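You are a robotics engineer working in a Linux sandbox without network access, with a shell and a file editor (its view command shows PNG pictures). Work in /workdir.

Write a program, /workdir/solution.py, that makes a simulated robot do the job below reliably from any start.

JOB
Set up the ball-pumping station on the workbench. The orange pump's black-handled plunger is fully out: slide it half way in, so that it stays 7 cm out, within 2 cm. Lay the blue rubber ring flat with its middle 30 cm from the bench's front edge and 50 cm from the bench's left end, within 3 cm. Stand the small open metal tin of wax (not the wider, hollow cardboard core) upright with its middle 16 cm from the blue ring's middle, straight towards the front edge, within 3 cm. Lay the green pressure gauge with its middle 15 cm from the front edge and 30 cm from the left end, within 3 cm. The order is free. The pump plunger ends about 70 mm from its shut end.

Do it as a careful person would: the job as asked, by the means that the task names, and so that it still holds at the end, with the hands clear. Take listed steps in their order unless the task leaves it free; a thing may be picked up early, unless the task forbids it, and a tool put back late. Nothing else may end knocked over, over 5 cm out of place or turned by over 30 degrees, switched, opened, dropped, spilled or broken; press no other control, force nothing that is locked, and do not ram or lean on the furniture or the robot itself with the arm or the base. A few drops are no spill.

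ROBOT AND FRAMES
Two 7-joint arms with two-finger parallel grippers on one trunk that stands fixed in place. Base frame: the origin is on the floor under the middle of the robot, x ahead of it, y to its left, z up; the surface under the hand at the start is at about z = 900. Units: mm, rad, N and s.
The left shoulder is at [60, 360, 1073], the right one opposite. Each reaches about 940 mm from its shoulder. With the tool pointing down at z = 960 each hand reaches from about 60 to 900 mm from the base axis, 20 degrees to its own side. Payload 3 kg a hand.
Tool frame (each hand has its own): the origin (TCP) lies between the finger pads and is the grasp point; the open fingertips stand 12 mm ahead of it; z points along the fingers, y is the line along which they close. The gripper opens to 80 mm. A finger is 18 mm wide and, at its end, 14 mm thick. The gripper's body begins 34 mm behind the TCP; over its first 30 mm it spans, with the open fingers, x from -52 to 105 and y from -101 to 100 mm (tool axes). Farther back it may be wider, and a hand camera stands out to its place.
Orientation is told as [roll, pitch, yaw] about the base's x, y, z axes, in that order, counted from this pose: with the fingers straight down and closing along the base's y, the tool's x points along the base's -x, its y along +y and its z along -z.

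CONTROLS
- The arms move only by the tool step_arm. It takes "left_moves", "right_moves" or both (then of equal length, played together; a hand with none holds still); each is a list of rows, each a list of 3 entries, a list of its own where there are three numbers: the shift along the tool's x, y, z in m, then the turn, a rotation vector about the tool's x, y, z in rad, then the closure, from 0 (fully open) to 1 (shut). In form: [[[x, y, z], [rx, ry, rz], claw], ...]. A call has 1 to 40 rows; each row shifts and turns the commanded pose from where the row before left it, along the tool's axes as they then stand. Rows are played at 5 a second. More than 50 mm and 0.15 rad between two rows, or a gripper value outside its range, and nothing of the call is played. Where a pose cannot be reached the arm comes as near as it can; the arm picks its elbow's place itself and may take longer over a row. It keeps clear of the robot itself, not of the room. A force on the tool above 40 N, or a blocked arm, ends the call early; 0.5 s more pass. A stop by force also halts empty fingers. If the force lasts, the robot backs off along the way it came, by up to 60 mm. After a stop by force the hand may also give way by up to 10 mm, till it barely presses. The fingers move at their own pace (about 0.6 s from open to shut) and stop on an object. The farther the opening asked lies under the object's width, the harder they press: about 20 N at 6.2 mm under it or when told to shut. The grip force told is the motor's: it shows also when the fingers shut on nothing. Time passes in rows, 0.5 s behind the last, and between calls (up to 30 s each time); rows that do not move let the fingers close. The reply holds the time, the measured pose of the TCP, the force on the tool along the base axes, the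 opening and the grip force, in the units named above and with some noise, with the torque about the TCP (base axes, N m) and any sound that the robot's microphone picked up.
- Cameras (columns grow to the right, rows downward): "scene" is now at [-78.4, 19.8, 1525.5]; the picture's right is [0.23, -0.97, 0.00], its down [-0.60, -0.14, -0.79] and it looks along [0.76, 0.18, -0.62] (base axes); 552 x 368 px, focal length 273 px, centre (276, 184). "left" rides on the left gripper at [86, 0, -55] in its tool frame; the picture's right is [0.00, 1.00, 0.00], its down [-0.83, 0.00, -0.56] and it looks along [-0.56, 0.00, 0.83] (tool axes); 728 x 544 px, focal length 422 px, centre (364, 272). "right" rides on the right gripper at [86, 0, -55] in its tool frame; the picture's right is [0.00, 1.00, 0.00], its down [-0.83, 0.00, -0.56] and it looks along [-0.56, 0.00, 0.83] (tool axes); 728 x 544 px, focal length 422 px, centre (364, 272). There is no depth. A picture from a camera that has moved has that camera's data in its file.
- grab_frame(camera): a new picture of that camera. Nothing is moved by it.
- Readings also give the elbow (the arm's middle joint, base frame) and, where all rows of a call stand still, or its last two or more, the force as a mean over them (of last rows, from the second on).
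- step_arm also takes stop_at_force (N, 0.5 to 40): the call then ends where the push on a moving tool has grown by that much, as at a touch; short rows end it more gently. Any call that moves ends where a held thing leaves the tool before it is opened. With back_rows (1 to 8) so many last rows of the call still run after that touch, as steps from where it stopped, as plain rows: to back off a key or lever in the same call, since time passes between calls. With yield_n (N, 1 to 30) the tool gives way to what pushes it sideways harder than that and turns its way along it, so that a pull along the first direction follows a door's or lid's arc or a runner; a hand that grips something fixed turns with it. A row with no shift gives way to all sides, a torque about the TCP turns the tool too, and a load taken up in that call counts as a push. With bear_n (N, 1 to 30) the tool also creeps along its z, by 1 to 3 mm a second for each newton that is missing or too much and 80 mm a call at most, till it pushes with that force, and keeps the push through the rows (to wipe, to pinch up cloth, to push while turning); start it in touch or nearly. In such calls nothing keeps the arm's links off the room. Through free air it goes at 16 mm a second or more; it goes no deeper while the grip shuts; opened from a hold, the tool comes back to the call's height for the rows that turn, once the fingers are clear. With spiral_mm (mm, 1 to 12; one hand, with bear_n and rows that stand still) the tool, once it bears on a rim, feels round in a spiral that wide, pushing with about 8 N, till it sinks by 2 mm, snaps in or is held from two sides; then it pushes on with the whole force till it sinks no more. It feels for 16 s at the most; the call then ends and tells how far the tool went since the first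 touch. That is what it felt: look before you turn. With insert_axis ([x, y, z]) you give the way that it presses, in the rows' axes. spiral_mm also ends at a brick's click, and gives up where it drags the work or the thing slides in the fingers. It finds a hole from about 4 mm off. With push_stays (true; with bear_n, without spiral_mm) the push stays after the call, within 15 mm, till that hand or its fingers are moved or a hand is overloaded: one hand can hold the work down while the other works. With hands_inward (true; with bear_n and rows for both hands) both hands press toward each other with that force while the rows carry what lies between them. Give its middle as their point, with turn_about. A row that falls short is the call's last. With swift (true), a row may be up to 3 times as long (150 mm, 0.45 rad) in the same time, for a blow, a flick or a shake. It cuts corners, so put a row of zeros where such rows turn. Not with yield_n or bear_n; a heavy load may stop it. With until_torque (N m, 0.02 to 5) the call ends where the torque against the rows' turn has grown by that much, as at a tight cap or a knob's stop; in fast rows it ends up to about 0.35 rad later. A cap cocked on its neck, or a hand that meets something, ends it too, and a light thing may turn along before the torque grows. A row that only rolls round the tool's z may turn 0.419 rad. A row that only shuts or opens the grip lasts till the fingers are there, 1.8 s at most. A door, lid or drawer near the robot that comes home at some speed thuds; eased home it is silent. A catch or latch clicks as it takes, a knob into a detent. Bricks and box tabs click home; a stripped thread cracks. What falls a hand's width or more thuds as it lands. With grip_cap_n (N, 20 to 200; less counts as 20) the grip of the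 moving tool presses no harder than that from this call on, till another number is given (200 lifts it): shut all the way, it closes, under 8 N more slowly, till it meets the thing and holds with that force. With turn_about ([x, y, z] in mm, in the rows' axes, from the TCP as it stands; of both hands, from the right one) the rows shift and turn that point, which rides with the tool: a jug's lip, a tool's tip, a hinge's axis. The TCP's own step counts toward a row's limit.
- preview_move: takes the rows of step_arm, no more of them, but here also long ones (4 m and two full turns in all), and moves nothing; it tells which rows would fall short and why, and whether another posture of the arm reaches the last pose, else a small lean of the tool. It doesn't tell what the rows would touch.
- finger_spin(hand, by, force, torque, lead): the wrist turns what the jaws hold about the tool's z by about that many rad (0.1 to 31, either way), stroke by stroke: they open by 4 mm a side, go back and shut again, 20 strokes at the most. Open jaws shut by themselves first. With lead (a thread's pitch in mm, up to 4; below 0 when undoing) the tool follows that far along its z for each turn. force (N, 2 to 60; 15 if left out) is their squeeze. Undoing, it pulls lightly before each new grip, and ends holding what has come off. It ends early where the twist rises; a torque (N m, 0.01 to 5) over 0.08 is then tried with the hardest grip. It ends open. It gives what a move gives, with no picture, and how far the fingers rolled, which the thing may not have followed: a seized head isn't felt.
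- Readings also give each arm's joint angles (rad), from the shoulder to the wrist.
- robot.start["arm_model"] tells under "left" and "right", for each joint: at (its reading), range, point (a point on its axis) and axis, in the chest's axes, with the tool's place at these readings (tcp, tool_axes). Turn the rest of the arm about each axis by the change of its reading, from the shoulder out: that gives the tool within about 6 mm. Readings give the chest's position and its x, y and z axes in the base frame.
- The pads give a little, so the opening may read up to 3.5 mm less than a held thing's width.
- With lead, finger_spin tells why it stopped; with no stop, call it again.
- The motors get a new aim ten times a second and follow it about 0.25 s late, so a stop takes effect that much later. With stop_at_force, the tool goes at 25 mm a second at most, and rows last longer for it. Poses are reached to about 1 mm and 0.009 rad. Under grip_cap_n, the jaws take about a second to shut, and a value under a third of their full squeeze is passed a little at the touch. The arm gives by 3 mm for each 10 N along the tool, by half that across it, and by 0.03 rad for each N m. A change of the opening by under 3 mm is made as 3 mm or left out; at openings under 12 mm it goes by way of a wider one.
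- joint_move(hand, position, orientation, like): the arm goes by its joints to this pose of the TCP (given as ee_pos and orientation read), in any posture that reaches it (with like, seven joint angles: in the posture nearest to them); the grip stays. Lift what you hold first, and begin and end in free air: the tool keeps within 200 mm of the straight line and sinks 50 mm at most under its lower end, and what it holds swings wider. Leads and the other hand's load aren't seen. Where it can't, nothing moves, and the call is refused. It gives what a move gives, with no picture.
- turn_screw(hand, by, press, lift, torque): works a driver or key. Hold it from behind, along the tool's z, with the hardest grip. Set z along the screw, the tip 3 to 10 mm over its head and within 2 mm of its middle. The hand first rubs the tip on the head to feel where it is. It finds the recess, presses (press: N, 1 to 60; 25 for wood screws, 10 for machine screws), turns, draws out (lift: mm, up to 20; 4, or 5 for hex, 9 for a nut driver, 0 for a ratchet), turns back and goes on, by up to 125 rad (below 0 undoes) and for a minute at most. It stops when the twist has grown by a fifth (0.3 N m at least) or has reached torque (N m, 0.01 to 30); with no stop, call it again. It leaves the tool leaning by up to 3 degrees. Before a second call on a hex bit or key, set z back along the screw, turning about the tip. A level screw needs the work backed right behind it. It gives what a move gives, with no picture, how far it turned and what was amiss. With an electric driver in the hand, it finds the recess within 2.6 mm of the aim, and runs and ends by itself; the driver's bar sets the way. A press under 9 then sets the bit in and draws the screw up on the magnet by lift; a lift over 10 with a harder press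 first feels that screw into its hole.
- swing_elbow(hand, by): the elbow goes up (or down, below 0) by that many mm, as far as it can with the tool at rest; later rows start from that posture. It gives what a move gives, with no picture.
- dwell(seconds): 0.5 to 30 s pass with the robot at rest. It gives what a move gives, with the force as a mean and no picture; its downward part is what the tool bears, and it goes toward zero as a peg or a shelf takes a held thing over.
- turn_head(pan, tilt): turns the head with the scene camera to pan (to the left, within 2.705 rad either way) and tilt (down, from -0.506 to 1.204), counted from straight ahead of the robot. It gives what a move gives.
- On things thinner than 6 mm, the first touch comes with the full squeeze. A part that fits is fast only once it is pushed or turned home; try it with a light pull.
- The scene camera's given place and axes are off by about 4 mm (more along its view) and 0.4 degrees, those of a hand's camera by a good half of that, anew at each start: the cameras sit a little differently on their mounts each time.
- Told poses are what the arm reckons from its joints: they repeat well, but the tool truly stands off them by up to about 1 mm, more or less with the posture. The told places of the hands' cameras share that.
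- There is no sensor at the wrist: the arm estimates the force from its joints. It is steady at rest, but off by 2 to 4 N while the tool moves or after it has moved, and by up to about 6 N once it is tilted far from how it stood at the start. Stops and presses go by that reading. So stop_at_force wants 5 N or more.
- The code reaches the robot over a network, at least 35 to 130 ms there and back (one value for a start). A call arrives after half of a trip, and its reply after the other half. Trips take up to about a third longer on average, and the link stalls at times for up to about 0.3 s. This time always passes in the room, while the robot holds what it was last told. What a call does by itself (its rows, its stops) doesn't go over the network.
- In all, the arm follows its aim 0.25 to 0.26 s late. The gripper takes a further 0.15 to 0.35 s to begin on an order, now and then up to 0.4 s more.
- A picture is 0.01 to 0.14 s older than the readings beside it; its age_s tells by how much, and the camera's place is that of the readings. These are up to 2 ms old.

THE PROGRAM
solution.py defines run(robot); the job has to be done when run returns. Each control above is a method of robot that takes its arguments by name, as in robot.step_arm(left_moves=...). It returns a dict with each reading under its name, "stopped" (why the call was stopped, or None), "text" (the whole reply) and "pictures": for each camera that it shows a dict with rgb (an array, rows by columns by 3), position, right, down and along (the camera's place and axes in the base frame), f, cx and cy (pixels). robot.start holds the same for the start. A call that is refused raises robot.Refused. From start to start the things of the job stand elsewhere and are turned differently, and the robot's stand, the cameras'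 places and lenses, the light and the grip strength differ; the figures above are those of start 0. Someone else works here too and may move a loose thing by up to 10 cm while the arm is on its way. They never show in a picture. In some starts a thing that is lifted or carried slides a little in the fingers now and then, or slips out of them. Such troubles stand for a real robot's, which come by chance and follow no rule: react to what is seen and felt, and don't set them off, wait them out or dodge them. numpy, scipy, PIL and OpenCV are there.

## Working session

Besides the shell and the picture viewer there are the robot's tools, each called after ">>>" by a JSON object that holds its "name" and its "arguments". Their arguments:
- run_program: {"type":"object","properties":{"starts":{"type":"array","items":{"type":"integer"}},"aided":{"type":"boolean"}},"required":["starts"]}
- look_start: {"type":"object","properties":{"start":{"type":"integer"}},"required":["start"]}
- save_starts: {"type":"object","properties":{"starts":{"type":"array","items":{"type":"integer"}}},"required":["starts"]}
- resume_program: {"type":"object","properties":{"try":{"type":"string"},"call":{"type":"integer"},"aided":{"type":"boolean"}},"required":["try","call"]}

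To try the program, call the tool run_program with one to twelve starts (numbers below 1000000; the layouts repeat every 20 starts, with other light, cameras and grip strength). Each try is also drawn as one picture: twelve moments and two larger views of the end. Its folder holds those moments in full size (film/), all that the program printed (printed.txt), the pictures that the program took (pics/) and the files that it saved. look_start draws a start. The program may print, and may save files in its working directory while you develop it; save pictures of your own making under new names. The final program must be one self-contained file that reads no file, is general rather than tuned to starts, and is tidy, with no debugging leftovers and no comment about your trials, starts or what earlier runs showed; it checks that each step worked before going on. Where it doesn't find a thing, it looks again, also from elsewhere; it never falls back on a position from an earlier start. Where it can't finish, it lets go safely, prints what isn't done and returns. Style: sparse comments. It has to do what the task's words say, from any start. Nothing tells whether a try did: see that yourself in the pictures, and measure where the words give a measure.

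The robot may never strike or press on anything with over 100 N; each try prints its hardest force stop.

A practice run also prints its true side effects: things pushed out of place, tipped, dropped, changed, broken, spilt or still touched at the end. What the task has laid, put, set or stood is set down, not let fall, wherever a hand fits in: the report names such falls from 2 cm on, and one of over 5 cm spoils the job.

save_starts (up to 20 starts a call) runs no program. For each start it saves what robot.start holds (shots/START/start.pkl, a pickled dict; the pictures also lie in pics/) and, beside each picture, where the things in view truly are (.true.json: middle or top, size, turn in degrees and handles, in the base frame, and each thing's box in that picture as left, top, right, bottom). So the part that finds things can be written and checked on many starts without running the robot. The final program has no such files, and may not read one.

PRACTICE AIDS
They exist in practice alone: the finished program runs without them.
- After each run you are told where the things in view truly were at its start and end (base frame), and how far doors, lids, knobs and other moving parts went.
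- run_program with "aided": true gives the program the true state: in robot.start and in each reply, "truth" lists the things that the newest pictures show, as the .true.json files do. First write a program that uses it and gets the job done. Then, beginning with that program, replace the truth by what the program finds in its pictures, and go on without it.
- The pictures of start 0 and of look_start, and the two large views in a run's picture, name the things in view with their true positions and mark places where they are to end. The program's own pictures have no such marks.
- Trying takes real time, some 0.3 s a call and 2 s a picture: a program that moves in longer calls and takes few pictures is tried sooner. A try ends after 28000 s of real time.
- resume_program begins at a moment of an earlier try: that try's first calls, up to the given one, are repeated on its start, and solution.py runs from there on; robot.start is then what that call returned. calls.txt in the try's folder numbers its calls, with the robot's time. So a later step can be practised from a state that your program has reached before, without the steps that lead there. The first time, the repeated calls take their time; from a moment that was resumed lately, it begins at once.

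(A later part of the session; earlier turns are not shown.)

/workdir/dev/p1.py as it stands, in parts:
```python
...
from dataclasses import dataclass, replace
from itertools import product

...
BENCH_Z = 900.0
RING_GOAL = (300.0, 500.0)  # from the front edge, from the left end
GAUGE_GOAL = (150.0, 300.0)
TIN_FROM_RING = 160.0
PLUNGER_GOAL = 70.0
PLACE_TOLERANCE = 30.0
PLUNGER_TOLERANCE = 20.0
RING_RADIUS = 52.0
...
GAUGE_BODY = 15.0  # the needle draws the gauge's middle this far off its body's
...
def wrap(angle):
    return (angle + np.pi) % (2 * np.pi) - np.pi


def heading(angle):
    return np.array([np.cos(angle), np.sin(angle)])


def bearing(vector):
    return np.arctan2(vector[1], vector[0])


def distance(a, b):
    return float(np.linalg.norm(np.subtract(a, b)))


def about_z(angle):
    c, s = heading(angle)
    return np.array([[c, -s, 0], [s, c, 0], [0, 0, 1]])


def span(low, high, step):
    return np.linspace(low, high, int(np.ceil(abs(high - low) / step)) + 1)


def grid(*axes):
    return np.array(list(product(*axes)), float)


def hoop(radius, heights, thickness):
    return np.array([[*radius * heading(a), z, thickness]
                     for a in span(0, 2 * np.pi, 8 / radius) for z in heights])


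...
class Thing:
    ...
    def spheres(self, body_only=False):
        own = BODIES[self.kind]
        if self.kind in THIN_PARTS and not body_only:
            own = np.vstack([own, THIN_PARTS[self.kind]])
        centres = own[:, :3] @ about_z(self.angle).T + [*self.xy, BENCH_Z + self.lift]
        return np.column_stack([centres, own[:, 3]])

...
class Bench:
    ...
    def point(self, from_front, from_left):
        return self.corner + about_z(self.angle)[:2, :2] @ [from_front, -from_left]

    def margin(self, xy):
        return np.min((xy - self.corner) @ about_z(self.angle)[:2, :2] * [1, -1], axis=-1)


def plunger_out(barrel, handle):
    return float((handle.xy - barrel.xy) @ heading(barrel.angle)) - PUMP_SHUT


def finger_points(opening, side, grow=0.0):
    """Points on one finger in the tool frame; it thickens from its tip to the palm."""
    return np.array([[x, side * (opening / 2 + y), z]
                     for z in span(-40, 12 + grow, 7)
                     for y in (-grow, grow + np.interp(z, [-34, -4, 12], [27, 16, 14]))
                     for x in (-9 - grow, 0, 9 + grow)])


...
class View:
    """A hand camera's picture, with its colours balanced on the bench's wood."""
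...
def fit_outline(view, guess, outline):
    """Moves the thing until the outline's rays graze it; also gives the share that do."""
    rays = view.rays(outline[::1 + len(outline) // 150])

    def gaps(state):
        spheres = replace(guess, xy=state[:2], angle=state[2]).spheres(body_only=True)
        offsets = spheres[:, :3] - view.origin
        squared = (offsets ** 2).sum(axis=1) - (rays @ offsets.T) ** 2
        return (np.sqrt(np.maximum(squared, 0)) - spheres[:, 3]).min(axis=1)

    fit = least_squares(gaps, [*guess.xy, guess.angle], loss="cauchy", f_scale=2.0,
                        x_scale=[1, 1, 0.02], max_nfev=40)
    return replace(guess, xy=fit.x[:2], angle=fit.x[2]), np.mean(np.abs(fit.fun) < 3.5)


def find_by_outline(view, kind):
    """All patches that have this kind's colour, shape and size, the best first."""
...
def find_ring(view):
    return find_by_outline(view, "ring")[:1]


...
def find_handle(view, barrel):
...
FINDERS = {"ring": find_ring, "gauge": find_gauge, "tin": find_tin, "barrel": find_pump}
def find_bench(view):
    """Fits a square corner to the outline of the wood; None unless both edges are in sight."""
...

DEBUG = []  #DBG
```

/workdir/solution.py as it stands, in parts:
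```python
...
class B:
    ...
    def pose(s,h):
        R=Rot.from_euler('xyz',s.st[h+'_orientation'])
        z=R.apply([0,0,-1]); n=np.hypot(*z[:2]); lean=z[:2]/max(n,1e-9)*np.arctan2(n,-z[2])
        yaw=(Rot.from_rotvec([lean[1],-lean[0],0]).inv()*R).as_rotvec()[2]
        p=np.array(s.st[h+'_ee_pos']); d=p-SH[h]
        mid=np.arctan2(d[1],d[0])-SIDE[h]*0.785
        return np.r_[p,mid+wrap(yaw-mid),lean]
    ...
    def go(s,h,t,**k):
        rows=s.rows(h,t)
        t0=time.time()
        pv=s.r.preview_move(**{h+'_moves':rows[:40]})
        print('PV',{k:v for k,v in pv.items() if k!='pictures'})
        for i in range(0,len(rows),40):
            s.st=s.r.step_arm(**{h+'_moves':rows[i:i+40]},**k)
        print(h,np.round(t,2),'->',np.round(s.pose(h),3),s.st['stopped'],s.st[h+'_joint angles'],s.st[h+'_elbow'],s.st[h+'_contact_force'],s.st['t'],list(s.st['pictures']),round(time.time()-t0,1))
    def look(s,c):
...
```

```bash
cd /workdir; python3 - <<'E'
s=open('dev/p1.py').read()
s=s.replace('''    fit = least_squares(gaps, [*guess.xy, guess.angle], loss="cauchy", f_scale=2.0,
                        x_scale=[1, 1, 0.02], max_nfev=40)
    return replace(guess, xy=fit.x[:2], angle=fit.x[2]), np.mean(np.abs(fit.fun) < 3.5)
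''','''    def slopes(state):
        return np.column_stack([(gaps(state + step) - gaps(state - step)) / (2 * step.sum())
                                for step in np.diag([1, 1, 0.02])])

    state = [*guess.xy, guess.angle]
    for loss in ("soft_l1", "cauchy"):
        state = least_squares(gaps, state, slopes, loss=loss, f_scale=2.0,
                              x_scale=[1, 1, 0.02], max_nfev=25).x
    return replace(guess, xy=state[:2], angle=state[2]), np.mean(np.abs(gaps(state)) < 3.5)
''')
s=s.replace('''    return find_by_outline(view, "ring")[:1]''','''    return [Thing("ring", ring.xy) for ring in find_by_outline(view, "ring")[:1]]''')
s=s.replace("\nDEBUG = []  #DBG\n","DEBUG = []  #DBG\n")
open('dev/p1.py','w').write(s)
E
cat > dev/p2.py <<'E'


# ---------------------------------------------------------------- arms

OPEN = 80.0
HOVER = 120.0
ARM_LENGTH = 706.0  # shoulder to wrist, a little short of straight
WRIST_BEHIND, WRIST_ASIDE = 207.0, 88.0


class Setback(Exception):
    """A step did not work."""


def tool_axes(pose):
    c, s = heading(pose[4])
    return about_z(pose[3]) @ np.array([[-c, 0, s], [0, 1, 0], [-s, 0, -c]])


def shifted(pose, xy=(0, 0), z=0.0):
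    return pose + [*xy, z, 0, 0]


def between(start, end, step, turn=0.12):
    count = max(distance(start[:3], end[:3]) / step, distance(start[3:], end[3:]) / turn, 1)
    return np.linspace(start, end, int(np.ceil(count)) + 1)[1:]


class Arm:
    def __init__(self, robot, name, readings):
        self.robot, self.name, self.readings = robot, name, readings
        self.side = 1 if name == "left" else -1
        self.shoulder = np.add(readings["chest position"], readings["arm_model"][name]["point"][0])
        self.rest = np.array([*self.shoulder[:2] + [380, 130 * self.side], BENCH_Z + 280, 0, 0])
        self.opening = OPEN

    @property
    def width(self):
        return self.readings[self.name + "_width"]

    @property
    def axes(self):
        turn = Rotation.from_euler("xyz", self.readings[self.name + "_orientation"])
        return turn.as_matrix() @ np.diag([-1, 1, -1])

    @property
    def pose(self):
        axes = self.axes
        yaw = bearing(axes[:, 1]) - np.pi / 2
        pitch = np.arctan2(axes[:2, 2] @ heading(yaw), -axes[2, 2])
        return self.pose_at(self.readings[self.name + "_ee_pos"], yaw, pitch)

    def outward(self, xy):
        return bearing(np.subtract(xy[:2], self.shoulder[:2]))

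    def easiest_yaw(self, xy):
        """The yaw that puts the last joint in the middle of its range."""
        return self.outward(xy) - self.side * np.pi / 4

    def pose_at(self, xyz, yaw, pitch):
        middle = self.easiest_yaw(xyz)
        return np.array([*xyz, middle + wrap(yaw - middle), pitch])

    def stretch(self, pose):
        along = tool_axes(pose)[:, 2]
        reach = pose[:3] - WRIST_BEHIND * along - self.shoulder
        return np.hypot(reach @ along, distance(reach, reach @ along * along) - WRIST_ASIDE)

    def reaches(self, *poses):
        return all(abs(pose[3] - self.easiest_yaw(pose)) < 2.55
                   and abs(pose[4] * np.sin(pose[3] - self.outward(pose))) < 0.26
                   and 300 < self.stretch(pose) < ARM_LENGTH for pose in poses)

    def strain(self, pose):
        return (max(self.stretch(pose) - 650, 0) / 40 + 2 * abs(pose[4])
                + 0.05 * abs(pose[3] - self.outward(pose)))

    def drawn_back(self, pose, radius=600.0):
        radius = min(radius, distance(pose[:2], self.shoulder[:2]))
        xy = self.shoulder[:2] + radius * heading(self.outward(pose))
        return np.array([*xy, max(pose[2], BENCH_Z + 220), *pose[3:]])

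    def view_of(self, xy, turn=0.0):
        """A pose that shows this spot above the fingers, as steeply as the arm can."""
        yaw = self.outward(xy) + turn
        for back, pitch in [(30, -0.3), (70, -0.2)] + [(back, -0.1) for back in range(120, 1200, 40)]:
            pitch = max(pitch, np.arctan2(back + 86, 340) - 0.65)
            pose = np.array([*xy - back * heading(self.outward(xy)), BENCH_Z + 290, yaw, pitch])
            if self.stretch(pose) < 660:
                break
        return pose

    def look(self):
        return View(self.robot.grab_frame(camera=self.name)["pictures"][self.name], self.width)

    def _play(self, steps, **options):
        """Plays (shift, turn) rows and lets the arm settle; False if they were stopped."""
        steps = steps + 2 * [([0, 0, 0], [0, 0, 0])]
        rows = [[list(map(float, shift)), list(map(float, turn)), 1 - self.opening / OPEN]
                for shift, turn in steps]
        for first in range(0, len(rows), 40):
            reply = self.robot.step_arm(**{self.name + "_moves": rows[first:first + 40]}, **options)
            self.readings.update(reply)
            log(self.name[0], len(rows), 'rows ->', self.pose, 'w', self.width, reply[self.name + '_grasp_force'], 'F', reply[self.name + '_contact_force'], 'q', reply[self.name + '_joint angles'], 't', reply['t'], reply['stopped'] or '', [l for l in reply['text'].split('\n') if not l.startswith(('t:', 'left_', 'right_', 'chest', 'head', 'left joints', 'right joints'))] or '')  #DBG
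            if reply["stopped"]:
                return False
        return True

    def try_move(self, *poses, step=35.0, **options):
        last, axes, steps = self.pose, self.axes, []
        for end in poses:
            for pose in between(last, end, step):
                turn = Rotation.from_matrix(axes.T @ tool_axes(pose)).as_rotvec()
                steps.append(((pose - last)[:3] @ axes / 1000, turn))
                last, axes = pose, tool_axes(pose)
        return self._play(steps, **options) and distance(self.pose[:3], last[:3]) < 12

    def move(self, *poses, **options):
        if not self.try_move(*poses, **options):
            raise Setback(self.readings["stopped"] or f"the {self.name} hand fell short")

    def lower(self, pose):
        """Goes down until something resists twice; gives the height that is left."""
        for _ in range(2):
            self.try_move(pose, step=4.0, stop_at_force=7)
            if self.pose[2] - pose[2] < 2.5:
                break
        return self.pose[2] - pose[2]

    def rise(self):
        pose = self.pose
        if pose[2] < BENCH_Z + HOVER:
            self.move(shifted(pose, z=BENCH_Z + HOVER + 10 - pose[2]), step=25.0)

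    def travel(self, pose):
        """Goes above the loose things; long ways and wide turns are made near the robot."""
        self.rise()
        start = self.pose
        if abs(pose[3] - start[3]) > 0.4 or distance(pose[:2], start[:2]) > 130:
            self.move(self.drawn_back(start), self.drawn_back(pose), pose)
        elif distance(pose[:3], start[:3]) > 5 or distance(pose[3:], start[3:]) > 0.03:
            self.move(pose)

    def grip(self, opening):
        self.opening = opening
        self._play(3 * [([0, 0, 0], [0, 0, 0])])


# ---------------------------------------------------------------- planning

PITCHES = (0.0, -0.25, -0.45, -0.6, -0.72, -0.82)
CARRY_HEIGHTS = (30.0, 45.0, 65.0)
GRIP_WIDTH = {"ring": 22.0, "gauge": 42.0, "tin": 60.0, "barrel": 33.0}
PALM = np.vstack([
    grid(span(-52, 32, 12), span(-101, 101, 12), [-34]),
    grid([-52, 32], span(-101, 101, 20), [-60, -85, -110]),
    grid(span(40, 105, 13), [-22, 0, 22], [-38, -85]),
    hoop(55, [-140, -200, -260], 0)[::4, :3],
])


@dataclass
class Carry:
    arm: Arm
    thing: Thing
    pick: np.ndarray
    place: np.ndarray
    route: list


def jaw_opening(kind):
    return min(OPEN, GRIP_WIDTH[kind] + 22)


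def lowest_z(pitch, gap=3.0):
    """The height of the hand at which the fingertips clear the bench by this gap."""
    return BENCH_Z + gap + 12 * np.cos(pitch) + 9 * abs(np.sin(pitch))


@cache
def hand_points(opening):
    return np.vstack([PALM, finger_points(opening, 1), finger_points(opening, -1)])


def hand_spheres(pose, opening):
    return np.pad(hand_points(opening) @ tool_axes(pose).T + pose[:3], ((0, 0), (0, 1)))


def clearance(spheres, obstacles):
    gaps = cdist(spheres[:, :3], obstacles[:, :3]) - spheres[:, 3:] - obstacles[:, 3]
    return gaps.min(initial=np.inf)


def can_descend(pose, opening, obstacles, gap):
    return all(clearance(hand_spheres(shifted(pose, z=z), opening), obstacles) > gap
               for z in (0, 15, 30, 60, 90, HOVER))


def held_at(thing, pick, pose):
    """Where a thing gripped at pick is when the hand has gone to pose."""
    turn = pose[3] - pick[3]
    xy = pose[:2] + about_z(turn)[:2, :2] @ (thing.xy - pick[:2])
    return Thing(thing.kind, xy, thing.angle + turn, pose[2] - pick[2])


def following(pose, before, after):
    """The pose that stands to after as this one stands to before."""
    turn = wrap(after.angle - before.angle)
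    xy = after.xy + about_z(turn)[:2, :2] @ (pose[:2] - before.xy)
    return np.array([*xy, pose[2], pose[3] + turn, pose[4]])


def grasps(arm, thing):
    all_round = arm.outward(thing.xy) + np.arange(24) * np.pi / 12
    lengthwise = (thing.angle, thing.angle + np.pi)
    if thing.kind == "ring":
        options = [(thing.xy + RING_RADIUS * heading(yaw + quarter), yaw)
                   for yaw in all_round for quarter in (-np.pi / 2, np.pi / 2)]
    elif thing.kind == "tin":
        options = product([thing.xy], all_round)
    elif thing.kind == "gauge":
        options = product([thing.along(GAUGE_BODY - 2)], lengthwise)
    else:
        options = product([thing.along(offset) for offset in (30, 50, 5, -20)], lengthwise)
    for (xy, yaw), pitch in product(options, PITCHES):
        pose = arm.pose_at([*xy, lowest_z(pitch, 9 if thing.kind == "tin" else 3)], yaw, pitch)
        if arm.reaches(pose, shifted(pose, z=HOVER)):
            yield pose


def find_route(arm, thing, pick, place, obstacles, bench):
    """The lowest, then shortest, free way over the bench, with one bend at most."""
    def free(pose):
        hand = hand_spheres(pose, GRIP_WIDTH[thing.kind])
        load = held_at(thing, pick, pose).spheres()
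        return arm.reaches(pose) and clearance(load, obstacles) > 7 and clearance(hand, obstacles) > 7

    middle = (pick + place) / 2
    bends = [shifted(middle, xy) for xy in grid(span(-200, 200, 50), span(-200, 200, 50))]
    bends = [bend for bend in bends if bench.margin(held_at(thing, pick, bend).xy) > 60]
    bends.sort(key=lambda bend: distance(pick[:2], bend[:2]) + distance(bend[:2], place[:2]))
    for height, bend in product(CARRY_HEIGHTS, bends):
        start, bend, end = (shifted(pose, z=height) for pose in (pick, bend, place))
        if all(map(free, [bend, *between(start, bend, 15), *between(bend, end, 15)])):
            return [start, bend, end]
    return None


def plan_carry(arms, thing, goal, obstacles, bench):
    options = []
    for arm in arms:
        for pick, turn in product(grasps(arm, thing), span(-np.pi / 2, np.pi / 2, 0.2)):
            place = following(pick, thing, Thing(thing.kind, goal, thing.angle + turn))
            if arm.reaches(place, shifted(place, z=HOVER)):
                options.append((arm.strain(pick) + arm.strain(place) + 0.2 * abs(turn), arm, pick, place))
    options.sort(key=lambda option: option[0])
    for gap in (12, 6, 1):
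        clear = (option for option in options
                 if all(can_descend(pose, jaw_opening(thing.kind), obstacles, gap) for pose in option[2:]))
        for _, arm, pick, place in islice(clear, 6):
            route = find_route(arm, thing, pick, place, obstacles, bench)
            if route:
                return Carry(arm, thing, pick, place, route)
    return None


def plan_relay(arms, thing, goal, obstacles, bench):
    """A carry to a free spot between the arms, from which a second one reaches the goal."""
    spots = [xy for xy in grid(span(400, 800, 25), span(-150, 150, 50)) if bench.margin(xy) > 85]
    spots.sort(key=lambda xy: max(distance(xy, arm.shoulder[:2]) for arm in arms))
    stops = (replace(thing, xy=xy) for xy in spots if distance(xy, thing.xy) > 40)
    for stop in islice((stop for stop in stops if clearance(stop.spheres(), obstacles) > 30), 8):
        carry = plan_carry(arms, thing, stop.xy, obstacles, bench)
        if carry and plan_carry(arms, held_at(thing, carry.pick, carry.place), goal, obstacles, bench):
            return carry
    return None


def touching_handle(arm, handle, yaw, pitch):
    """The pose in which the shut fingertips touch the middle of the handle's outer face."""
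    pose = arm.pose_at([*handle.along(11), lowest_z(pitch, 6)], yaw, pitch)
    tips = grid([-8, 8], [-13, 13], [11]) @ tool_axes(pose)[:2].T
    lead = tips @ heading(handle.angle)
    return shifted(pose, -tips[lead < lead.min() + 2].mean(axis=0))


def plan_push(holder, pusher, barrel, handle, obstacles):
    """Gives the hold on the barrel, the pusher's pose at the handle, and how far the pump
    must first be drawn along its axis for the pusher to reach the end of its stroke."""
    axis = heading(barrel.angle)
    stroke = plunger_out(barrel, handle) - PLUNGER_GOAL
    for gap, draw in product((8, 1), range(0, 241, 20)):
        drawn = replace(handle, xy=handle.along(draw))
        if draw and clearance(drawn.spheres(), obstacles) < gap:
            continue
        holds = [pose for pose in grasps(holder, barrel) if holder.reaches(shifted(pose, draw * axis))
                 and can_descend(pose, jaw_opening("barrel"), obstacles, gap)]
        touches = []
        for yaw, pitch in product(barrel.angle + np.arange(24) * np.pi / 12, PITCHES[:-1]):
            touch = touching_handle(pusher, drawn, yaw, pitch)
            start, end = shifted(touch, 18 * axis), shifted(touch, -(stroke + 8) * axis)
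            if (pusher.reaches(shifted(start, z=HOVER), start, end, shifted(end, z=HOVER))
                    and all(can_descend(pose, 0.0, obstacles, gap) for pose in np.linspace(start, end, 5))):
                touches.append((pusher.strain(end) + 0.2 * abs(np.sin(yaw - barrel.angle)), touch))
        if holds and touches:
            hold = min(holds, key=lambda pose: abs(pose[4]) + (np.cos(pose[3] - barrel.angle) < 0))
            return hold, min(touches, key=lambda pair: pair[0])[1], draw
    raise Setback("the hands cannot both get at the pump")


# ---------------------------------------------------------------- the job

ATTEMPTS = 8
ROUNDS = 3
SEARCH_SPOTS = [(250, 900), (330, 700), (150, 1150), (200, 450), (380, 1000), (100, 700),
                (380, 450), (150, 200), (330, 1300)]


class Station:
    def __init__(self, robot):
        readings = dict(robot.start)
        self.arms = [Arm(robot, name, readings) for name in ("left", "right")]
        self.setbacks = (Setback, robot.Refused)
        self.bench = None
        self.things = {}

    def nearest_arm(self, xy):
        return min(self.arms, key=lambda arm: distance(xy, arm.shoulder[:2]))

    def other(self, arm):
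        return self.arms[arm is self.arms[0]]

    def send(self, arm, pose):
        """Takes one hand to a pose, with the other out of its way."""
        self.other(arm).travel(self.other(arm).rest)
        arm.travel(pose)

    def obstacles(self, *but):
        others = [thing.spheres() for kind, thing in self.things.items() if kind not in but]
        return np.vstack([np.empty((0, 4)), *others])

    def measure_bench(self):
        """Sights the front left corner from over the top, where the shelf below is hidden."""
        arm = self.arms[0]
        for x, y, yaw in [(650, 430, 0.2), (620, 600, 0.5), (650, 250, 0.2), (700, 430, 1.2),
                          (520, 430, 1.8), (560, 720, 1.5), (620, 100, 1.5)]:
            self.send(arm, np.array([x, y, BENCH_Z + 300, yaw, -0.3 if yaw < 1 else 0]))
            view = arm.look()
            bench = find_bench(view)
            log('bench', bench, view.origin)  #DBG
            if bench and bench.margin(view.origin[:2]) > 15:
                self.bench = bench
                return
        raise Setback("the bench's front left corner was not found")

    def observe(self, arm):
        """Notes the things that this hand's camera shows, and gives their kinds."""
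        view = arm.look()
        DEBUG.clear()  #DBG
        seen = {thing.kind: thing for finder in FINDERS.values() for thing in finder(view)
                if self.bench.margin(thing.xy) > -20}
        log('SEE', arm.name, *[f'{t.kind} {t.xy.round(1)} {wrap(t.angle):.2f} |' for t in seen.values()], [tuple(map(float, d)) for d in DEBUG if d[4] > -0.5])  #DBG
        self.things.update(seen)
        return seen

    def locate(self, kind):
        spots = [self.bench.point(*spot) for spot in SEARCH_SPOTS]
        if kind in self.things:
            last = self.things[kind].along(80 if kind == "barrel" else 0)
            spots = [last] + sorted(spots, key=lambda spot: distance(spot, last))
        for turn, spot in product((0.0, 0.5), spots):
            arm = self.nearest_arm(spot)
            self.send(arm, arm.view_of(spot, -arm.side * turn))
            if kind in self.observe(arm):
                return self.things[kind]
        raise LookupError(f"the {kind} was not found")

    def goal(self, kind):
        if kind == "tin":
            ring = self.locate("ring")
            if distance(ring.xy, self.goal("ring")) > PLACE_TOLERANCE:
                ring = Thing("ring", self.goal("ring"))
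            return ring.xy - TIN_FROM_RING * heading(self.bench.angle)
        return self.bench.point(*(RING_GOAL if kind == "ring" else GAUGE_GOAL))

    def take(self, arm, thing, pose):
        """Grips a thing, after a last look from just above it; gives the pose of the grip."""
        self.send(arm, shifted(pose, z=HOVER))
        seen = self.observe(arm).get(thing.kind)
        if not seen or distance(seen.xy, thing.xy) > 14 or abs(wrap(seen.angle - thing.angle)) > 0.2:
            raise Setback(f"the {thing.kind} is not where it was")
        pose = following(pose, thing, seen)
        arm.opening = jaw_opening(thing.kind)
        arm.move(shifted(pose, z=50), step=20.0)
        if arm.lower(pose) > 4:
            raise Setback(f"the fingers met something above the {thing.kind}")
        arm.grip(0.0)
        self.check_grip(arm, thing.kind)
        return pose

    def check_grip(self, arm, kind):
        if abs(arm.width - GRIP_WIDTH[kind] + 2) > 9:
            raise Setback(f"the {kind} is not in the grip")

    def let_go(self, arm, height=None):
        """Sets down what the hand holds, if that was gripped at a height, and gets clear of it."""
        if arm.opening == 0 and arm.width > 5:
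            if height is not None and arm.pose[2] > height + 2.5:
                arm.lower(shifted(arm.pose, z=height - arm.pose[2]))
            arm.grip(min(OPEN, arm.width + 22))
        arm.rise()
        if arm.opening != OPEN:
            arm.grip(OPEN)

    def carry(self, plan):
        arm, kind = plan.arm, plan.thing.kind
        log('PLAN', kind, arm.name, plan.pick, plan.place, plan.route[1], arm.stretch(plan.pick).round(), arm.stretch(plan.place).round())  #DBG
        try:
            pick = self.take(arm, plan.thing, plan.pick)
            route = [shifted(pick, z=plan.route[0][2] - pick[2]), *plan.route[1:]]
            for pose in route:
                arm.move(pose, step=18.0)
                self.check_grip(arm, kind)
            if arm.lower(plan.place) > 15 and arm.width > 5:
                arm.move(*route[::-1], step=18.0)
                raise Setback(f"something lies where the {kind} should go")
        finally:
            self.let_go(arm, plan.pick[2])

    def place(self, kind):
        """One step towards a thing's goal; True once it is seen there."""
        goal = self.goal(kind)
        thing = self.locate(kind)
        if distance(thing.xy, goal) < PLACE_TOLERANCE / 2.5:
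            return True
        problem = (self.arms, thing, goal, self.obstacles(kind), self.bench)
        plan = plan_carry(*problem) or plan_relay(*problem)
        if not plan:
            raise LookupError(f"no way was found to move the {kind}")
        self.carry(plan)
        return False

    def set_plunger(self):
        """One hand holds the barrel while the other pushes the handle; True once it is seen set."""
        barrel = self.locate("barrel")
        handle = self.things["handle"]
        stroke = plunger_out(barrel, handle) - PLUNGER_GOAL
        log('OUT', stroke + PLUNGER_GOAL)  #DBG
        if stroke < PLUNGER_TOLERANCE / 2.5:
            return True
        holder = self.arms[int(handle.xy[1] > barrel.xy[1])]
        pusher = self.other(holder)
        hold, touch, draw = plan_push(holder, pusher, barrel, handle, self.obstacles("barrel", "handle"))
        log('PUSH', hold, touch, draw)  #DBG
        try:
            hold = self.take(holder, barrel, hold)
            barrel = self.things["barrel"]
            stroke = plunger_out(barrel, self.things["handle"]) - PLUNGER_GOAL
            axis = heading(barrel.angle)
            try:
                if draw:
                    holder.move(shifted(hold, draw * axis), stop_at_force=12)
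                self.push_handle(pusher, touch, replace(barrel, xy=barrel.along(draw)), stroke)
            finally:
                self.let_go(pusher)
                pusher.travel(pusher.rest)
                if draw:
                    holder.move(hold, stop_at_force=12)
        finally:
            self.let_go(holder)
        return False

    def push_handle(self, arm, touch, barrel, stroke):
        axis = heading(barrel.angle)
        arm.travel(shifted(touch, 18 * axis, HOVER))
        handle = find_handle(arm.look(), barrel)
        log('HANDLE', handle)  #DBG
        if not handle:
            raise Setback("the pump's handle is not in line with the held barrel")
        touch = touching_handle(arm, replace(handle, angle=barrel.angle), *touch[3:])
        start = shifted(touch, 18 * axis)
        arm.grip(0.0)
        arm.move(shifted(start, z=45), step=20.0)
        if arm.lower(start) > 4:
            raise Setback("the fingers met something behind the pump's handle")
        pushed = arm.try_move(shifted(touch, -stroke * axis), step=4.0)
        arm.move(shifted(arm.pose, 18 * axis), step=8.0)
        if not pushed:
            raise Setback("the plunger did not go in as far as it should")

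    def work_on(self, part):
        for _ in range(ATTEMPTS):
            try:
                if self.set_plunger() if part == "plunger" else self.place(part):
                    return
            except self.setbacks as setback:
                print(f"{part}: {setback}; looking again")
            except LookupError as dead_end:
                print(f"{part}: {dead_end}")
                return

    def error(self, part):
        """How far a part of the job is off, in a fresh picture, as a share of its tolerance."""
        try:
            if part == "plunger":
                out = plunger_out(self.locate("barrel"), self.things["handle"])
                return abs(out - PLUNGER_GOAL) / PLUNGER_TOLERANCE
            return distance(self.goal(part), self.locate(part).xy) / PLACE_TOLERANCE
        except (LookupError, *self.setbacks):
            return np.inf


def run(robot):
    station = Station(robot)
    errors = dict.fromkeys(("ring", "gauge", "plunger", "tin"), np.inf)
    try:
        station.measure_bench()
        for kind in FINDERS:
            if kind not in station.things:
                station.locate(kind)
        for _ in range(ROUNDS):
            for part in [part for part, error in errors.items() if error > 0.6]:
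                station.work_on(part)
            errors = {part: station.error(part) for part in errors}
            log('ERRORS', errors)  #DBG
            if max(errors.values()) <= 0.6:
                break
        for arm in station.arms:
            arm.travel(arm.rest)
    except (LookupError, *station.setbacks) as setback:
        print(f"Stopped: {setback}")
    undone = [part for part, error in errors.items() if error > 1]
    print("Not done: " + ", ".join(undone) if undone else "The station is set up.")
def log(*a):  #DBG
    with np.printoptions(suppress=True, precision=2, linewidth=200): open('log.txt', 'a').write(' '.join(map(str, a)) + '\n')  #DBG
E
sed -i 's/^from itertools import product/from functools import cache\nfrom itertools import islice, product/' dev/p1.py
cat dev/p1.py dev/p2.py > solution.py
cat > dev/test_plan.py <<'E'
import sys,json,time; sys.path.insert(0,'/workdir')
import numpy as np,pickle
import solution as S
from solution import *
np.set_printoptions(suppress=True,precision=2,linewidth=200,legacy='1.25')
class R: Refused=ValueError
for i in map(int,sys.argv[1:]):
    R.start=pickle.load(open(f'shots/{i}/start.pkl','rb'))
    T={t['name']:np.array(t.get('centre',t.get('top'))[:2]) for t in json.load(open(f'shots/{i}/pics/000_scene.true.json'))['things']}
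    st=Station(R); st.bench=Bench(T['free end of the workbench']+[-375,315],0)
    h=T['pump plunger']+[0,15]
    st.things={t.kind:t for t in [Thing('ring',T['ball ring']),Thing('gauge',T['pressure gauge']+[0,7.5],np.pi/2),Thing('tin',T['open wax tin']),Thing('handle',h,np.pi/2),Thing('barrel',h-[0,269],np.pi/2)]}
    print('start',i)
    for k in ['ring','gauge','pump','tin']:
        t0=time.time()
        if k=='pump':
            r=plan_push(st.arms[1],st.arms[0],st.things['barrel'],st.things['handle'],st.obstacles('barrel','handle')); print('  pump',*r,f'{time.time()-t0:.1f}s'); st.things['handle'].xy=h-[0,70]; continue
        goal=st.goal(k) if k!='tin' else st.goal('ring')-[160,0]
        while distance(st.things[k].xy,goal)>1:
            pr=(st.arms,st.things[k],goal,st.obstacles(k),st.bench)
            p=plan_carry(*pr) or plan_relay(*pr)
            if not p: print('  NO PLAN',k); break
            print('  ',k,p.arm.name,p.pick,p.place,p.route[1][:3].round(),p.arm.stretch(p.pick).round(),p.arm.stretch(p.place).round(),f'{time.time()-t0:.1f}s')
            st.things[k]=held_at(p.thing,p.pick,p.place)
E
python3 dev/test_plan.py 0 5 8 11 14 18
```

```text
start 0
   ring left [ 597.91 -111.78  915.     -1.18    0.  ] [751.91 130.22 915.    -1.18   0.  ] [675.   9. 945.] 629.0 643.0 0.3s
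   gauge right [ 565.   -262.5   915.      1.57    0.  ] [600.    13.   915.     1.57   0.  ] [ 582. -125.  945.] 429.0 570.0 0.1s
   gauge left [600.    13.   915.    -1.57   0.  ] [650.   363.   915.    -1.57   0.  ] [625. 188. 945.] 556.0 504.0 0.1s
  pump [ 750.   -355.    915.      1.57    0.  ] [745.01 -87.11 920.96  -3.67  -0.72] 0 0.2s
   tin right [870.   -80.   923.72   3.47  -0.45] [640.   150.   923.72   3.47  -0.45] [655. 135. 954.] 688.0 609.0 0.1s
start 5
   ring left [606.42  23.65 915.    -0.47   0.  ] [776.42 253.65 915.    -0.47   0.  ] [691. 139. 945.] 556.0 638.0 0.3s
   gauge right [ 515.   -342.5   915.      1.57    0.  ] [600.    13.   915.     1.57   0.  ] [608. -15. 945.] 370.0 570.0 0.1s
   gauge left [600.    13.   915.    -1.57   0.  ] [650.   513.   915.    -1.57   0.  ] [625. 263. 945.] 556.0 524.0 0.2s
  pump [ 750.   -206.    915.      1.57    0.  ] [747.43  60.49 919.85  -3.67  -0.25] 0 0.4s
   tin left [870.    70.   923.72  -3.49  -0.45] [640.   300.   923.72  -3.29  -0.45] [655. 285. 954.] 691.0 414.0 0.1s
start 8
   ring left [650.13 -71.26 915.    -1.64   0.  ] [798.13 153.74 915.    -1.64   0.  ] [724.  41. 945.] 645.0 680.0 0.2s
   gauge right [ 588.   -216.5   915.      1.57    0.  ] [650.    13.   915.     1.57   0.  ] [ 619. -102.  945.] 462.0 612.0 0.1s
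   gauge left [650.    13.   915.    -1.57   0.  ] [700.   363.   915.    -1.57   0.  ] [675. 188. 945.] 599.0 554.0 0.1s
  pump [ 800.   -356.    915.      1.57    0.  ] [795.01 -88.11 920.96  -3.67  -0.72] 0 0.1s
   tin right [920.   -80.   923.96   3.46  -0.72] [690.   150.   923.96   3.46  -0.72] [705. 135. 954.] 704.0 616.0 0.1s
start 11
   ring left [ 581.1  -150.18  915.     -1.51    0.  ] [748.1   96.82 915.    -1.51   0.  ] [665. -27. 945.] 643.0 650.0 0.2s
   gauge right [ 821.   -332.5   915.      1.57    0.  ] [600.    13.   915.     1.57   0.  ] [ 710. -160.  960.] 675.0 571.0 0.4s
   gauge left [600.    13.   915.    -1.57   0.  ] [650.   313.   915.    -1.57   0.  ] [625. 163. 945.] 556.0 506.0 0.4s
  pump [ 750.   -406.    915.      1.57    0.  ] [ 745.01 -138.11  920.96   -3.67   -0.72] 0 0.2s
   tin right [ 870.   -130.    923.72    3.42   -0.45] [640.   100.   923.72   3.42  -0.45] [655.  85. 954.] 673.0 577.0 0.1s
start 14
   ring left [ 577.54 -112.86  915.     -1.2     0.  ] [751.54 131.14 915.    -1.2    0.  ] [665.   9. 945.] 615.0 642.0 0.2s
   gauge right [ 683.   -429.5   915.      1.57    0.  ] [600.    13.   915.     1.57   0.  ] [ 642. -208.  945.] 541.0 570.0 0.2s
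   gauge left [600.    13.   915.    -1.57   0.  ] [650.   363.   915.    -1.57   0.  ] [625. 188. 945.] 556.0 504.0 0.2s
  pump [ 750.   -355.    915.      1.57    0.  ] [745.01 -87.11 920.96  -3.67  -0.72] 0 0.2s
   tin right [870.   -80.   923.72   3.47  -0.45] [640.   150.   923.72   3.47  -0.45] [655. 135. 954.] 688.0 609.0 0.1s
start 18
   ring left [ 569.2  -115.52  915.     -1.48    0.  ] [748.2   95.48 915.    -1.48   0.  ] [659. -10. 945.] 611.0 651.0 0.2s
   gauge right [ 657.   -510.5   915.      1.57    0.  ] [600.    13.   915.     1.57   0.  ] [ 628. -249.  945.] 530.0 570.0 0.1s
   gauge left [600.    13.   915.    -1.57   0.  ] [650.   313.   915.    -1.57   0.  ] [625. 163. 945.] 556.0 506.0 0.1s
  pump [ 750.   -405.    915.      1.57    0.  ] [ 745.01 -137.11  920.96   -3.67   -0.72] 0 0.2s
   tin right [ 870.   -130.    923.72    3.42   -0.45] [640.   100.   923.72   3.42  -0.45] [655.  85. 954.] 673.0 577.0 0.1s
```

>>> {"name": "run_program", "arguments": {"starts": [0]}}

```text
start 0: the program ran to its end; ended at 607 s after 251 calls; force stops 0; side effects: none; picture: runs/006_start0/film.png
truly, at the start (base frame, mm): pump plunger middle [750.0, -131.0, 916.0], slid to 140.0 (shut 0.0, open 140.0); ball ring middle [646.0, -92.0, 911.0], turned -180.0 degrees; free end of the workbench top [875.0, 335.0, 900.0], turned -180.0 degrees; open wax tin middle [870.0, -80.0, 921.0], turned -180.0 degrees; pressure gauge middle [565.0, -283.0, 911.0], turned -180.0 degrees; bleed button middle [565.0, -236.0, 925.0], slid to -0.0 (shut 0.0, open 3.0); ball pump middle [750.0, -405.0, 916.0], turned -180.0 degrees
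truly, at the end (base frame, mm): pump plunger middle [750.0, -131.0, 916.0], slid to 140.0 (shut 0.0, open 140.0); ball ring middle [808.0, 146.0, 911.0], turned -176.0 degrees; free end of the workbench top [875.0, 335.0, 900.0], turned -180.0 degrees; open wax tin middle [649.0, 140.0, 921.0], turned 150.0 degrees; pressure gauge middle [656.0, 340.0, 911.0], turned 179.0 degrees; bleed button middle [657.0, 387.0, 925.0], slid to -0.0 (shut 0.0, open 3.0); ball pump middle [750.0, -405.0, 916.0], turned -180.0 degrees; empty tape core middle [810.0, -470.0, 925.0], turned -180.0 degrees
truly, parts that move: pump plunger slides from 0 (shut) to 140 (open) mm: 140 at the start, 140 to 140 on the way, 140 at the end; bleed button slides from 0 (shut) to 3 (open) mm: -0 at the start, -0 to -0 on the way, -0 at the end
ring: stopped in row 6 (left hand): the held thing left the tool; the commanded pose is now the measured one; looking again
plunger: the barrel is not where it was; looking again
plunger: the barrel is not where it was; looking again
plunger: the barrel is not where it was; looking again
plunger: the barrel is not where it was; looking again
plunger: the barrel is not where it was; looking again
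plunger: the barrel is not where it was; looking again
plunger: the barrel is not where it was; looking again
plunger: the barrel is not where it was; looking again
tin: stopped in row 4 (right hand): the held thing left the tool; the commanded pose is now the measured one; looking again
plunger: the barrel is not where it was; looking again
plunger: the barrel is not where it was; looking again
plunger: the barrel is not where it was; looking again
plunger: the barrel is not where it was; looking again
plunger: the barrel is not where it was; looking again
plunger: the barrel is not where it was; looking again
plunger: the barrel is not where it was; looking again
plunger: the barrel is not where it was; looking again
plunger: the barrel is not where it was; looking again
plunger: the barrel is not where it was; looking again
plunger: the barrel is not where it was; looking again
plunger: the barrel is not where it was; looking again
plunger: the barrel is not where it was; looking again
plunger: the barrel is not where it was; looking again
plunger: the barrel is not where it was; looking again
plunger: the barrel is not where it was; looking again
Not done: plunger
```

```bash
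cd /workdir/runs/006_start0; ls . pics | grep -v json | tr '\n' ' ' | cut -c1-700; echo; f=$(find . -name log.txt); sed -e 's/ q \[[^]]*\]//' $f | cut -c1-210 | head -90
```

```text
.: calls.txt film film.png log.txt pics printed.txt solution.py  pics: 000_left.png 000_right.png 000_scene.png 004_left.png 008_right.png 009_right.png 011_right.png 014_right.png 018_left.png 031_right.png 035_left.png 054_right.png 056_right.png 059_right.png 075_right.png 079_left.png 095_right.png 097_right.png 101_left.png 105_right.png 107_right.png 110_right.png 112_right.png 114_right.png 117_right.png 119_right.png 122_right.png 124_right.png 126_right.png 129_right.png 131_right.png 133_right.png 136_right.png 138_right.png 140_right.png 144_left.png 147_right.png 150_right.png 162_left.png 164_left.png 167_left.png 179_left.png 181_left.png 183_left.png 185_left.png 189_right.png

r 11 rows -> [ 440.3 -490.5 1180.     0.     0. ] w 79.9 0.0 F [-1.9, 1.4, -0.6] t 2.8  
l 10 rows -> [ 649.7  429.8 1199.9    0.2   -0.3] w 79.9 0.0 F [-0.8, -1.2, 0.7] t 5.4  
bench Bench(corner=array([504.29, 643.58]), angle=np.float64(0.0055560996496727775)) [ 585.2  417.5 1277.7]
l 11 rows -> [ 440.6  489.2 1179.9   -0.     0. ] w 79.9 0.0 F [-0.2, -1.0, -0.5] t 8.4  
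r 13 rows -> [ 640.8  -272.6  1189.7     0.15   -0.1 ] w 79.9 0.0 F [-1.9, 0.2, 1.1] t 11.6  
SEE right ring [646.5 -90.5] 0.00 | gauge [ 564.9 -275.9] 1.57 | barrel [ 751.4 -383.5] 1.57 | handle [ 751.  -115.4] 1.57 | [(0.37, 1112.0, -374.0, 1649.0, 1.1, 0.049)]
SEE right ring [646.4 -90.5] 0.00 | gauge [ 564.9 -275.9] 1.57 | barrel [ 751.4 -383.7] 1.57 | handle [ 751.  -115.3] 1.57 | [(0.38, 1111.0, -374.0, 1649.0, 1.1, 0.049)]
r 9 rows -> [ 651.2  -127.8  1190.9     0.38    0.05] w 79.9 0.1 F [-1.9, 0.2, -0.2] t 15.4  
SEE right ring [646.3 -92. ] 0.00 | tin [871.4 -78.8] 0.00 | [(0.76, 871.0, -79.0, 1649.0, 0.38, 0.005)]
r 5 rows -> [ 583.5  -121.3  1190.      0.43   -0.2 ] w 79.9 0.0 F [-0.4, 2.2, 1.3] t 17.6  
SEE right ring [647.2 -91.6] 0.00 | gauge [ 566.  -277.7] 1.57 | tin [873.2 -78.5] 0.00 | [(0.77, 873.0, -78.0, 1649.0, 0.38, 0.006)]
PLAN ring left [ 599.11 -111.44  915.     -1.18    0.  ] [759.   125.41 915.    -1.18   0.  ] [679.05   6.98 945.    -1.18   0.  ] 630.0 651.0
r 16 rows -> [ 438.8 -489.5 1180.    -0.    -0. ] w 79.9 0.1 F [-0.8, 0.4, 1.6] t 22.3  
l 24 rows -> [ 598.8  -111.2  1034.     -1.18   -0.  ] w 79.9 0.0 F [-0.9, -0.2, 0.7] t 27.7  
SEE left ring [641.7 -95.2] 0.00 | [(0.35, 622.0, -67.0, 1649.0, -0.02, 0.53)]
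l 6 rows -> [ 593.8  -115.5   965.     -1.18   -0.  ] w 43.9 0.0 F [-0.7, -0.8, 1.2] t 30.1  
l 15 rows -> [ 594.3  -115.    915.4    -1.18    0.01] w 43.9 0.1 F [-0.3, -1.6, 1.8] t 33.7  
l 5 rows -> [ 594.2  -115.7   916.3    -1.18    0.  ] w 22.7 20.3 F [-0.5, -0.8, 1.7] t 35.7  
l 4 rows -> [ 593.2  -114.4   945.     -1.18    0.01] w 22.7 19.8 F [-0.9, 0.1, -0.2] t 37.1  
l 11 rows -> [646.2  -38.8  945.1   -1.18  -0.  ] w 0.0 15.4 F [-0.6, -1.2, 1.5] t 38.8 stopped in row 6 (left hand): the held thing left the tool; the commanded pose is now the measured one ['stopped in row 6 
l 6 rows -> [ 646.4   -38.7  1029.5    -1.18   -0.  ] w 0.0 15.9 F [-0.8, -1.3, -0.1] t 40.6  
l 5 rows -> [ 646.4   -38.7  1029.5    -1.18   -0.  ] w 79.9 0.1 F [-0.7, -1.2, 0.0] t 43.0  
l 22 rows -> [ 439.9  490.1 1178.7   -0.     0. ] w 79.9 0.0 F [-0.4, -1.7, 0.2] t 48.0  
r 16 rows -> [ 578.   -124.5  1189.7     0.42   -0.2 ] w 79.9 0.0 F [-2.7, 0.7, 2.0] t 51.8  
SEE right ring [665.8 -60.8] 0.00 | gauge [ 566.1 -277.6] 1.58 | tin [873.1 -78.7] 0.00 | [(0.78, 873.0, -79.0, 1649.0, 0.39, 0.005)]
PLAN ring left [614.66 -70.03 915.    -1.39   0.  ] [755.89 136.03 915.    -1.39   0.  ] [685.27  33.   945.    -1.39   0.  ] 616.0 645.0
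r 16 rows -> [ 441.2  -490.3  1180.3     0.01    0.  ] w 79.9 0.1 F [-1.7, -0.7, 1.5] t 56.5  
l 22 rows -> [ 615.4   -70.8  1038.     -1.39    0.01] w 79.9 0.1 F [-0.4, -1.4, 1.2] t 61.5  
SEE left ring [659.7 -63.8] 0.00 | [(0.36, 652.0, -33.0, 1649.0, -0.01, 0.503)]
l 6 rows -> [608.1  -72.4  965.7   -1.39  -0.  ] w 43.9 0.1 F [-1.1, -1.2, 1.3] t 63.9  
l 15 rows -> [608.7  -73.7  915.4   -1.39  -0.  ] w 43.9 0.1 F [-1.4, -1.3, 1.4] t 67.5  
l 5 rows -> [609.1  -73.6  915.1   -1.39  -0.  ] w 23.0 19.7 F [0.2, -1.8, 2.0] t 69.7  
l 4 rows -> [607.8 -73.6 944.3  -1.4   0. ] w 23.0 20.6 F [-0.2, -0.6, -0.7] t 71.1  
l 10 rows -> [686.    33.7  945.1   -1.39   0.  ] w 23.0 20.6 F [-1.0, -1.1, -0.4] t 73.7  
l 9 rows -> [754.5  135.8  945.2   -1.39   0.  ] w 23.0 20.4 F [-0.7, -0.4, 0.6] t 76.1  
l 10 rows -> [756.4  135.9  915.    -1.39   0.  ] w 23.0 19.7 F [-1.3, -1.9, 1.0] t 78.7  
l 5 rows -> [756.4  136.   915.    -1.39   0.  ] w 45.0 0.0 F [-1.3, -1.7, 1.0] t 80.7  
l 7 rows -> [ 756.8   136.2  1030.6    -1.39    0.  ] w 45.0 0.0 F [-1.0, -1.7, -0.2] t 82.7  
l 5 rows -> [ 756.9   136.1  1030.1    -1.39    0.  ] w 79.9 0.1 F [-0.1, -1.0, 0.0] t 84.8  
l 20 rows -> [ 441.   489.8 1181.5   -0.    -0. ] w 79.9 0.1 F [-0.5, -1.2, 1.3] t 89.6  
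r 17 rows -> [ 596.8   -94.5  1189.3     0.46   -0.2 ] w 79.9 0.1 F [-1.0, 1.2, 0.5] t 93.6  
SEE right ring [807.8 147. ] 0.00 | gauge [ 565.4 -278.1] 1.56 | tin [873.1 -78.1] 0.00 | [(0.75, 873.0, -78.0, 1649.0, 0.38, 0.005)]
r 10 rows -> [ 534.8  -283.   1189.9     0.16   -0.3 ] w 79.9 0.1 F [-3.8, 1.4, 1.5] t 96.9  
SEE right gauge [ 566.7 -275.7] 1.57 | []
PLAN gauge right [ 566.71 -262.66  915.      1.57    0.  ] [599.98  13.   915.     1.57   0.  ] [ 583.35 -124.83  945.      1.57    0.  ] 431.0 570.0
r 19 rows -> [ 567.4  -263.6  1035.      1.57   -0.  ] w 79.9 0.1 F [-1.4, -1.0, 0.9] t 102.1  
SEE right gauge [ 565.1 -274. ] 1.57 | [(0.4, 485.0, -304.0, 1649.0, 0.17, 0.078)]
r 6 rows -> [ 564.4  -261.    964.8     1.58   -0.  ] w 64.1 0.2 F [0.0, -0.8, 2.0] t 104.5  
r 15 rows -> [ 566.   -261.    915.7     1.57    0.  ] w 64.1 0.1 F [-0.7, 0.9, 2.7] t 108.1  
r 5 rows -> [ 565.9  -261.    915.8     1.57    0.  ] w 41.9 20.1 F [-0.7, 0.9, 2.6] t 110.3  
r 4 rows -> [ 565.4  -261.    944.9     1.57    0.  ] w 41.9 19.8 F [-1.7, 1.2, -0.1] t 111.7  
r 10 rows -> [ 583.2  -124.7   945.9     1.57    0.  ] w 41.9 20.7 F [-1.9, 0.3, 1.3] t 114.3  
r 10 rows -> [600.6   12.4  944.3    1.57   0.  ] w 41.9 19.9 F [-2.7, -1.4, 0.2] t 116.9  
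r 10 rows -> [599.8   13.3  915.8    1.57   0.  ] w 41.9 20.2 F [0.2, 1.2, 3.9] t 119.5  
r 5 rows -> [599.8   13.5  914.8    1.58  -0.  ] w 64.1 0.1 F [-1.1, 0.4, 2.8] t 121.4  
r 7 rows -> [ 599.1    13.3  1029.6     1.58   -0.  ] w 64.1 0.0 F [-2.0, -0.8, -0.2] t 123.4  
r 5 rows -> [ 599.1    13.3  1029.5     1.58   -0.  ] w 79.9 0.0 F [-2.0, -0.7, -0.3] t 125.4  
r 20 rows -> [ 533.9  -277.7  1189.9     0.17   -0.3 ] w 79.9 0.1 F [-1.3, 1.4, 3.7] t 130.0  
SEE right gauge [602.5   6.3] 1.55 | []
PLAN gauge left [602.78  19.27 915.    -1.59   0.  ] [656.22 357.41 915.    -1.59   0.  ] [629.5  188.34 945.    -1.59   0.  ] 555.0 510.0
r 11 rows -> [ 439.3  -489.7  1180.5    -0.01    0.  ] w 79.9 0.1 F [-2.1, 1.0, 0.7] t 133.6  
l 20 rows -> [ 601.8    18.9  1034.9    -1.59    0.  ] w 79.9 0.0 F [-0.1, -0.6, 0.5] t 138.2  
SEE left gauge [596.3  -5.3] 1.58 | []
l 6 rows -> [596.3    7.9  964.6   -1.56  -0.  ] w 64.1 0.1 F [-1.2, -0.7, 0.3] t 140.7  
l 15 rows -> [596.4    7.9  915.4   -1.56  -0.  ] w 64.1 0.0 F [-1.7, -1.1, 1.1] t 144.3  
l 5 rows -> [596.4    7.9  915.5   -1.56  -0.  ] w 41.9 19.7 F [-1.8, -1.0, 1.0] t 146.3  
l 4 rows -> [596.1    8.1  945.2   -1.56   0.  ] w 41.9 20.1 F [-0.3, -1.0, -1.0] t 147.7  
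l 13 rows -> [628.9  188.3  944.9   -1.59   0.  ] w 41.9 20.3 F [-1.6, -1.4, 0.9] t 150.9  
l 12 rows -> [656.3  357.8  945.7   -1.59  -0.01] w 41.9 19.6 F [-1.0, -1.3, 0.2] t 153.9  
l 10 rows -> [656.5  356.8  915.3   -1.59   0.  ] w 41.9 19.3 F [-1.5, -0.4, 2.3] t 156.5  
l 5 rows -> [656.5  356.8  915.2   -1.59   0.  ] w 64.1 0.0 F [-1.6, -0.7, 1.8] t 158.5  
l 7 rows -> [ 656.4   356.6  1030.3    -1.59    0.  ] w 64.1 0.0 F [-0.2, -1.3, -0.6] t 160.4  
l 5 rows -> [ 656.5   356.6  1030.3    -1.59    0.  ] w 79.9 0.1 F [-0.2, -1.2, -0.5] t 162.4  
l 20 rows -> [ 439.7   489.3  1180.8     0.01   -0.01] w 79.9 0.0 F [0.0, -1.5, 0.5] t 167.0  
r 18 rows -> [ 537.5   -43.8  1189.4     0.58   -0.2 ] w 79.9 0.1 F [-1.0, -1.3, 1.0] t 171.2  
SEE right ring [809.1 145.6] 0.00 | []
r 4 rows -> [ 546.9   -90.1  1190.1     0.51   -0.2 ] w 79.9 0.0 F [-0.8, 1.1, 0.6] t 173.4  
SEE right ring [809.3 146.5] 0.00 | tin [874.8 -78.6] 0.00 | [(0.42, 875.0, -79.0, 1045.0, 0.39, 0.005)]
r 16 rows -> [ 438.8 -489.8 1180.     0.     0. ] w 79.9 0.1 F [-1.9, 1.3, 0.8] t 177.8  
l 14 rows -> [ 639.2   213.1  1189.3    -0.24   -0.19] w 79.9 0.1 F [-1.4, -0.7, -0.4] t 181.3  
SEE left ring [805.2 140.1] 0.00 | gauge [657.3 342.5] 1.53 | []
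l 14 rows -> [ 441.   490.3 1180.6   -0.    -0. ] w 79.9 0.1 F [-0.3, -0.8, -0.2] t 185.3  
r 12 rows -> [ 632.4  -314.   1189.2     0.08   -0.1 ] w 79.9 0.0 F [0.1, -0.4, -0.2] t 188.3  
SEE right barrel [ 751.7 -382.6] 1.57 | handle [ 751.7 -115.1] 1.57 | [(0.47, 1056.0, -432.0, 1649.0, -0.41, 0.091)]
OUT 138.48261802614536
PUSH [ 751.7  -352.62  915.      1.57    0.  ] [746.72 -86.25 920.96  -3.67  -0.72] 0
r 20 rows -> [ 752.2  -352.6  1035.3     1.57   -0.01] w 79.9 0.1 F [-1.7, 1.1, -0.3] t 193.8  
SEE right barrel [ 750.1 -346.2] 1.57 | handle [ 749.4 -119.3] 1.57 | [(0.37, 750.0, -169.0, 1649.0, 0.11, 0.23)]
r 19 rows -> [ 630.2  -282.7  1190.3     0.14   -0.1 ] w 79.9 0.0 F [-0.5, 0.3, 0.6] t 199.0  
SEE right barrel [ 751.6 -383.2] 1.57 | handle [ 751.5 -115.4] 1.57 | []
```

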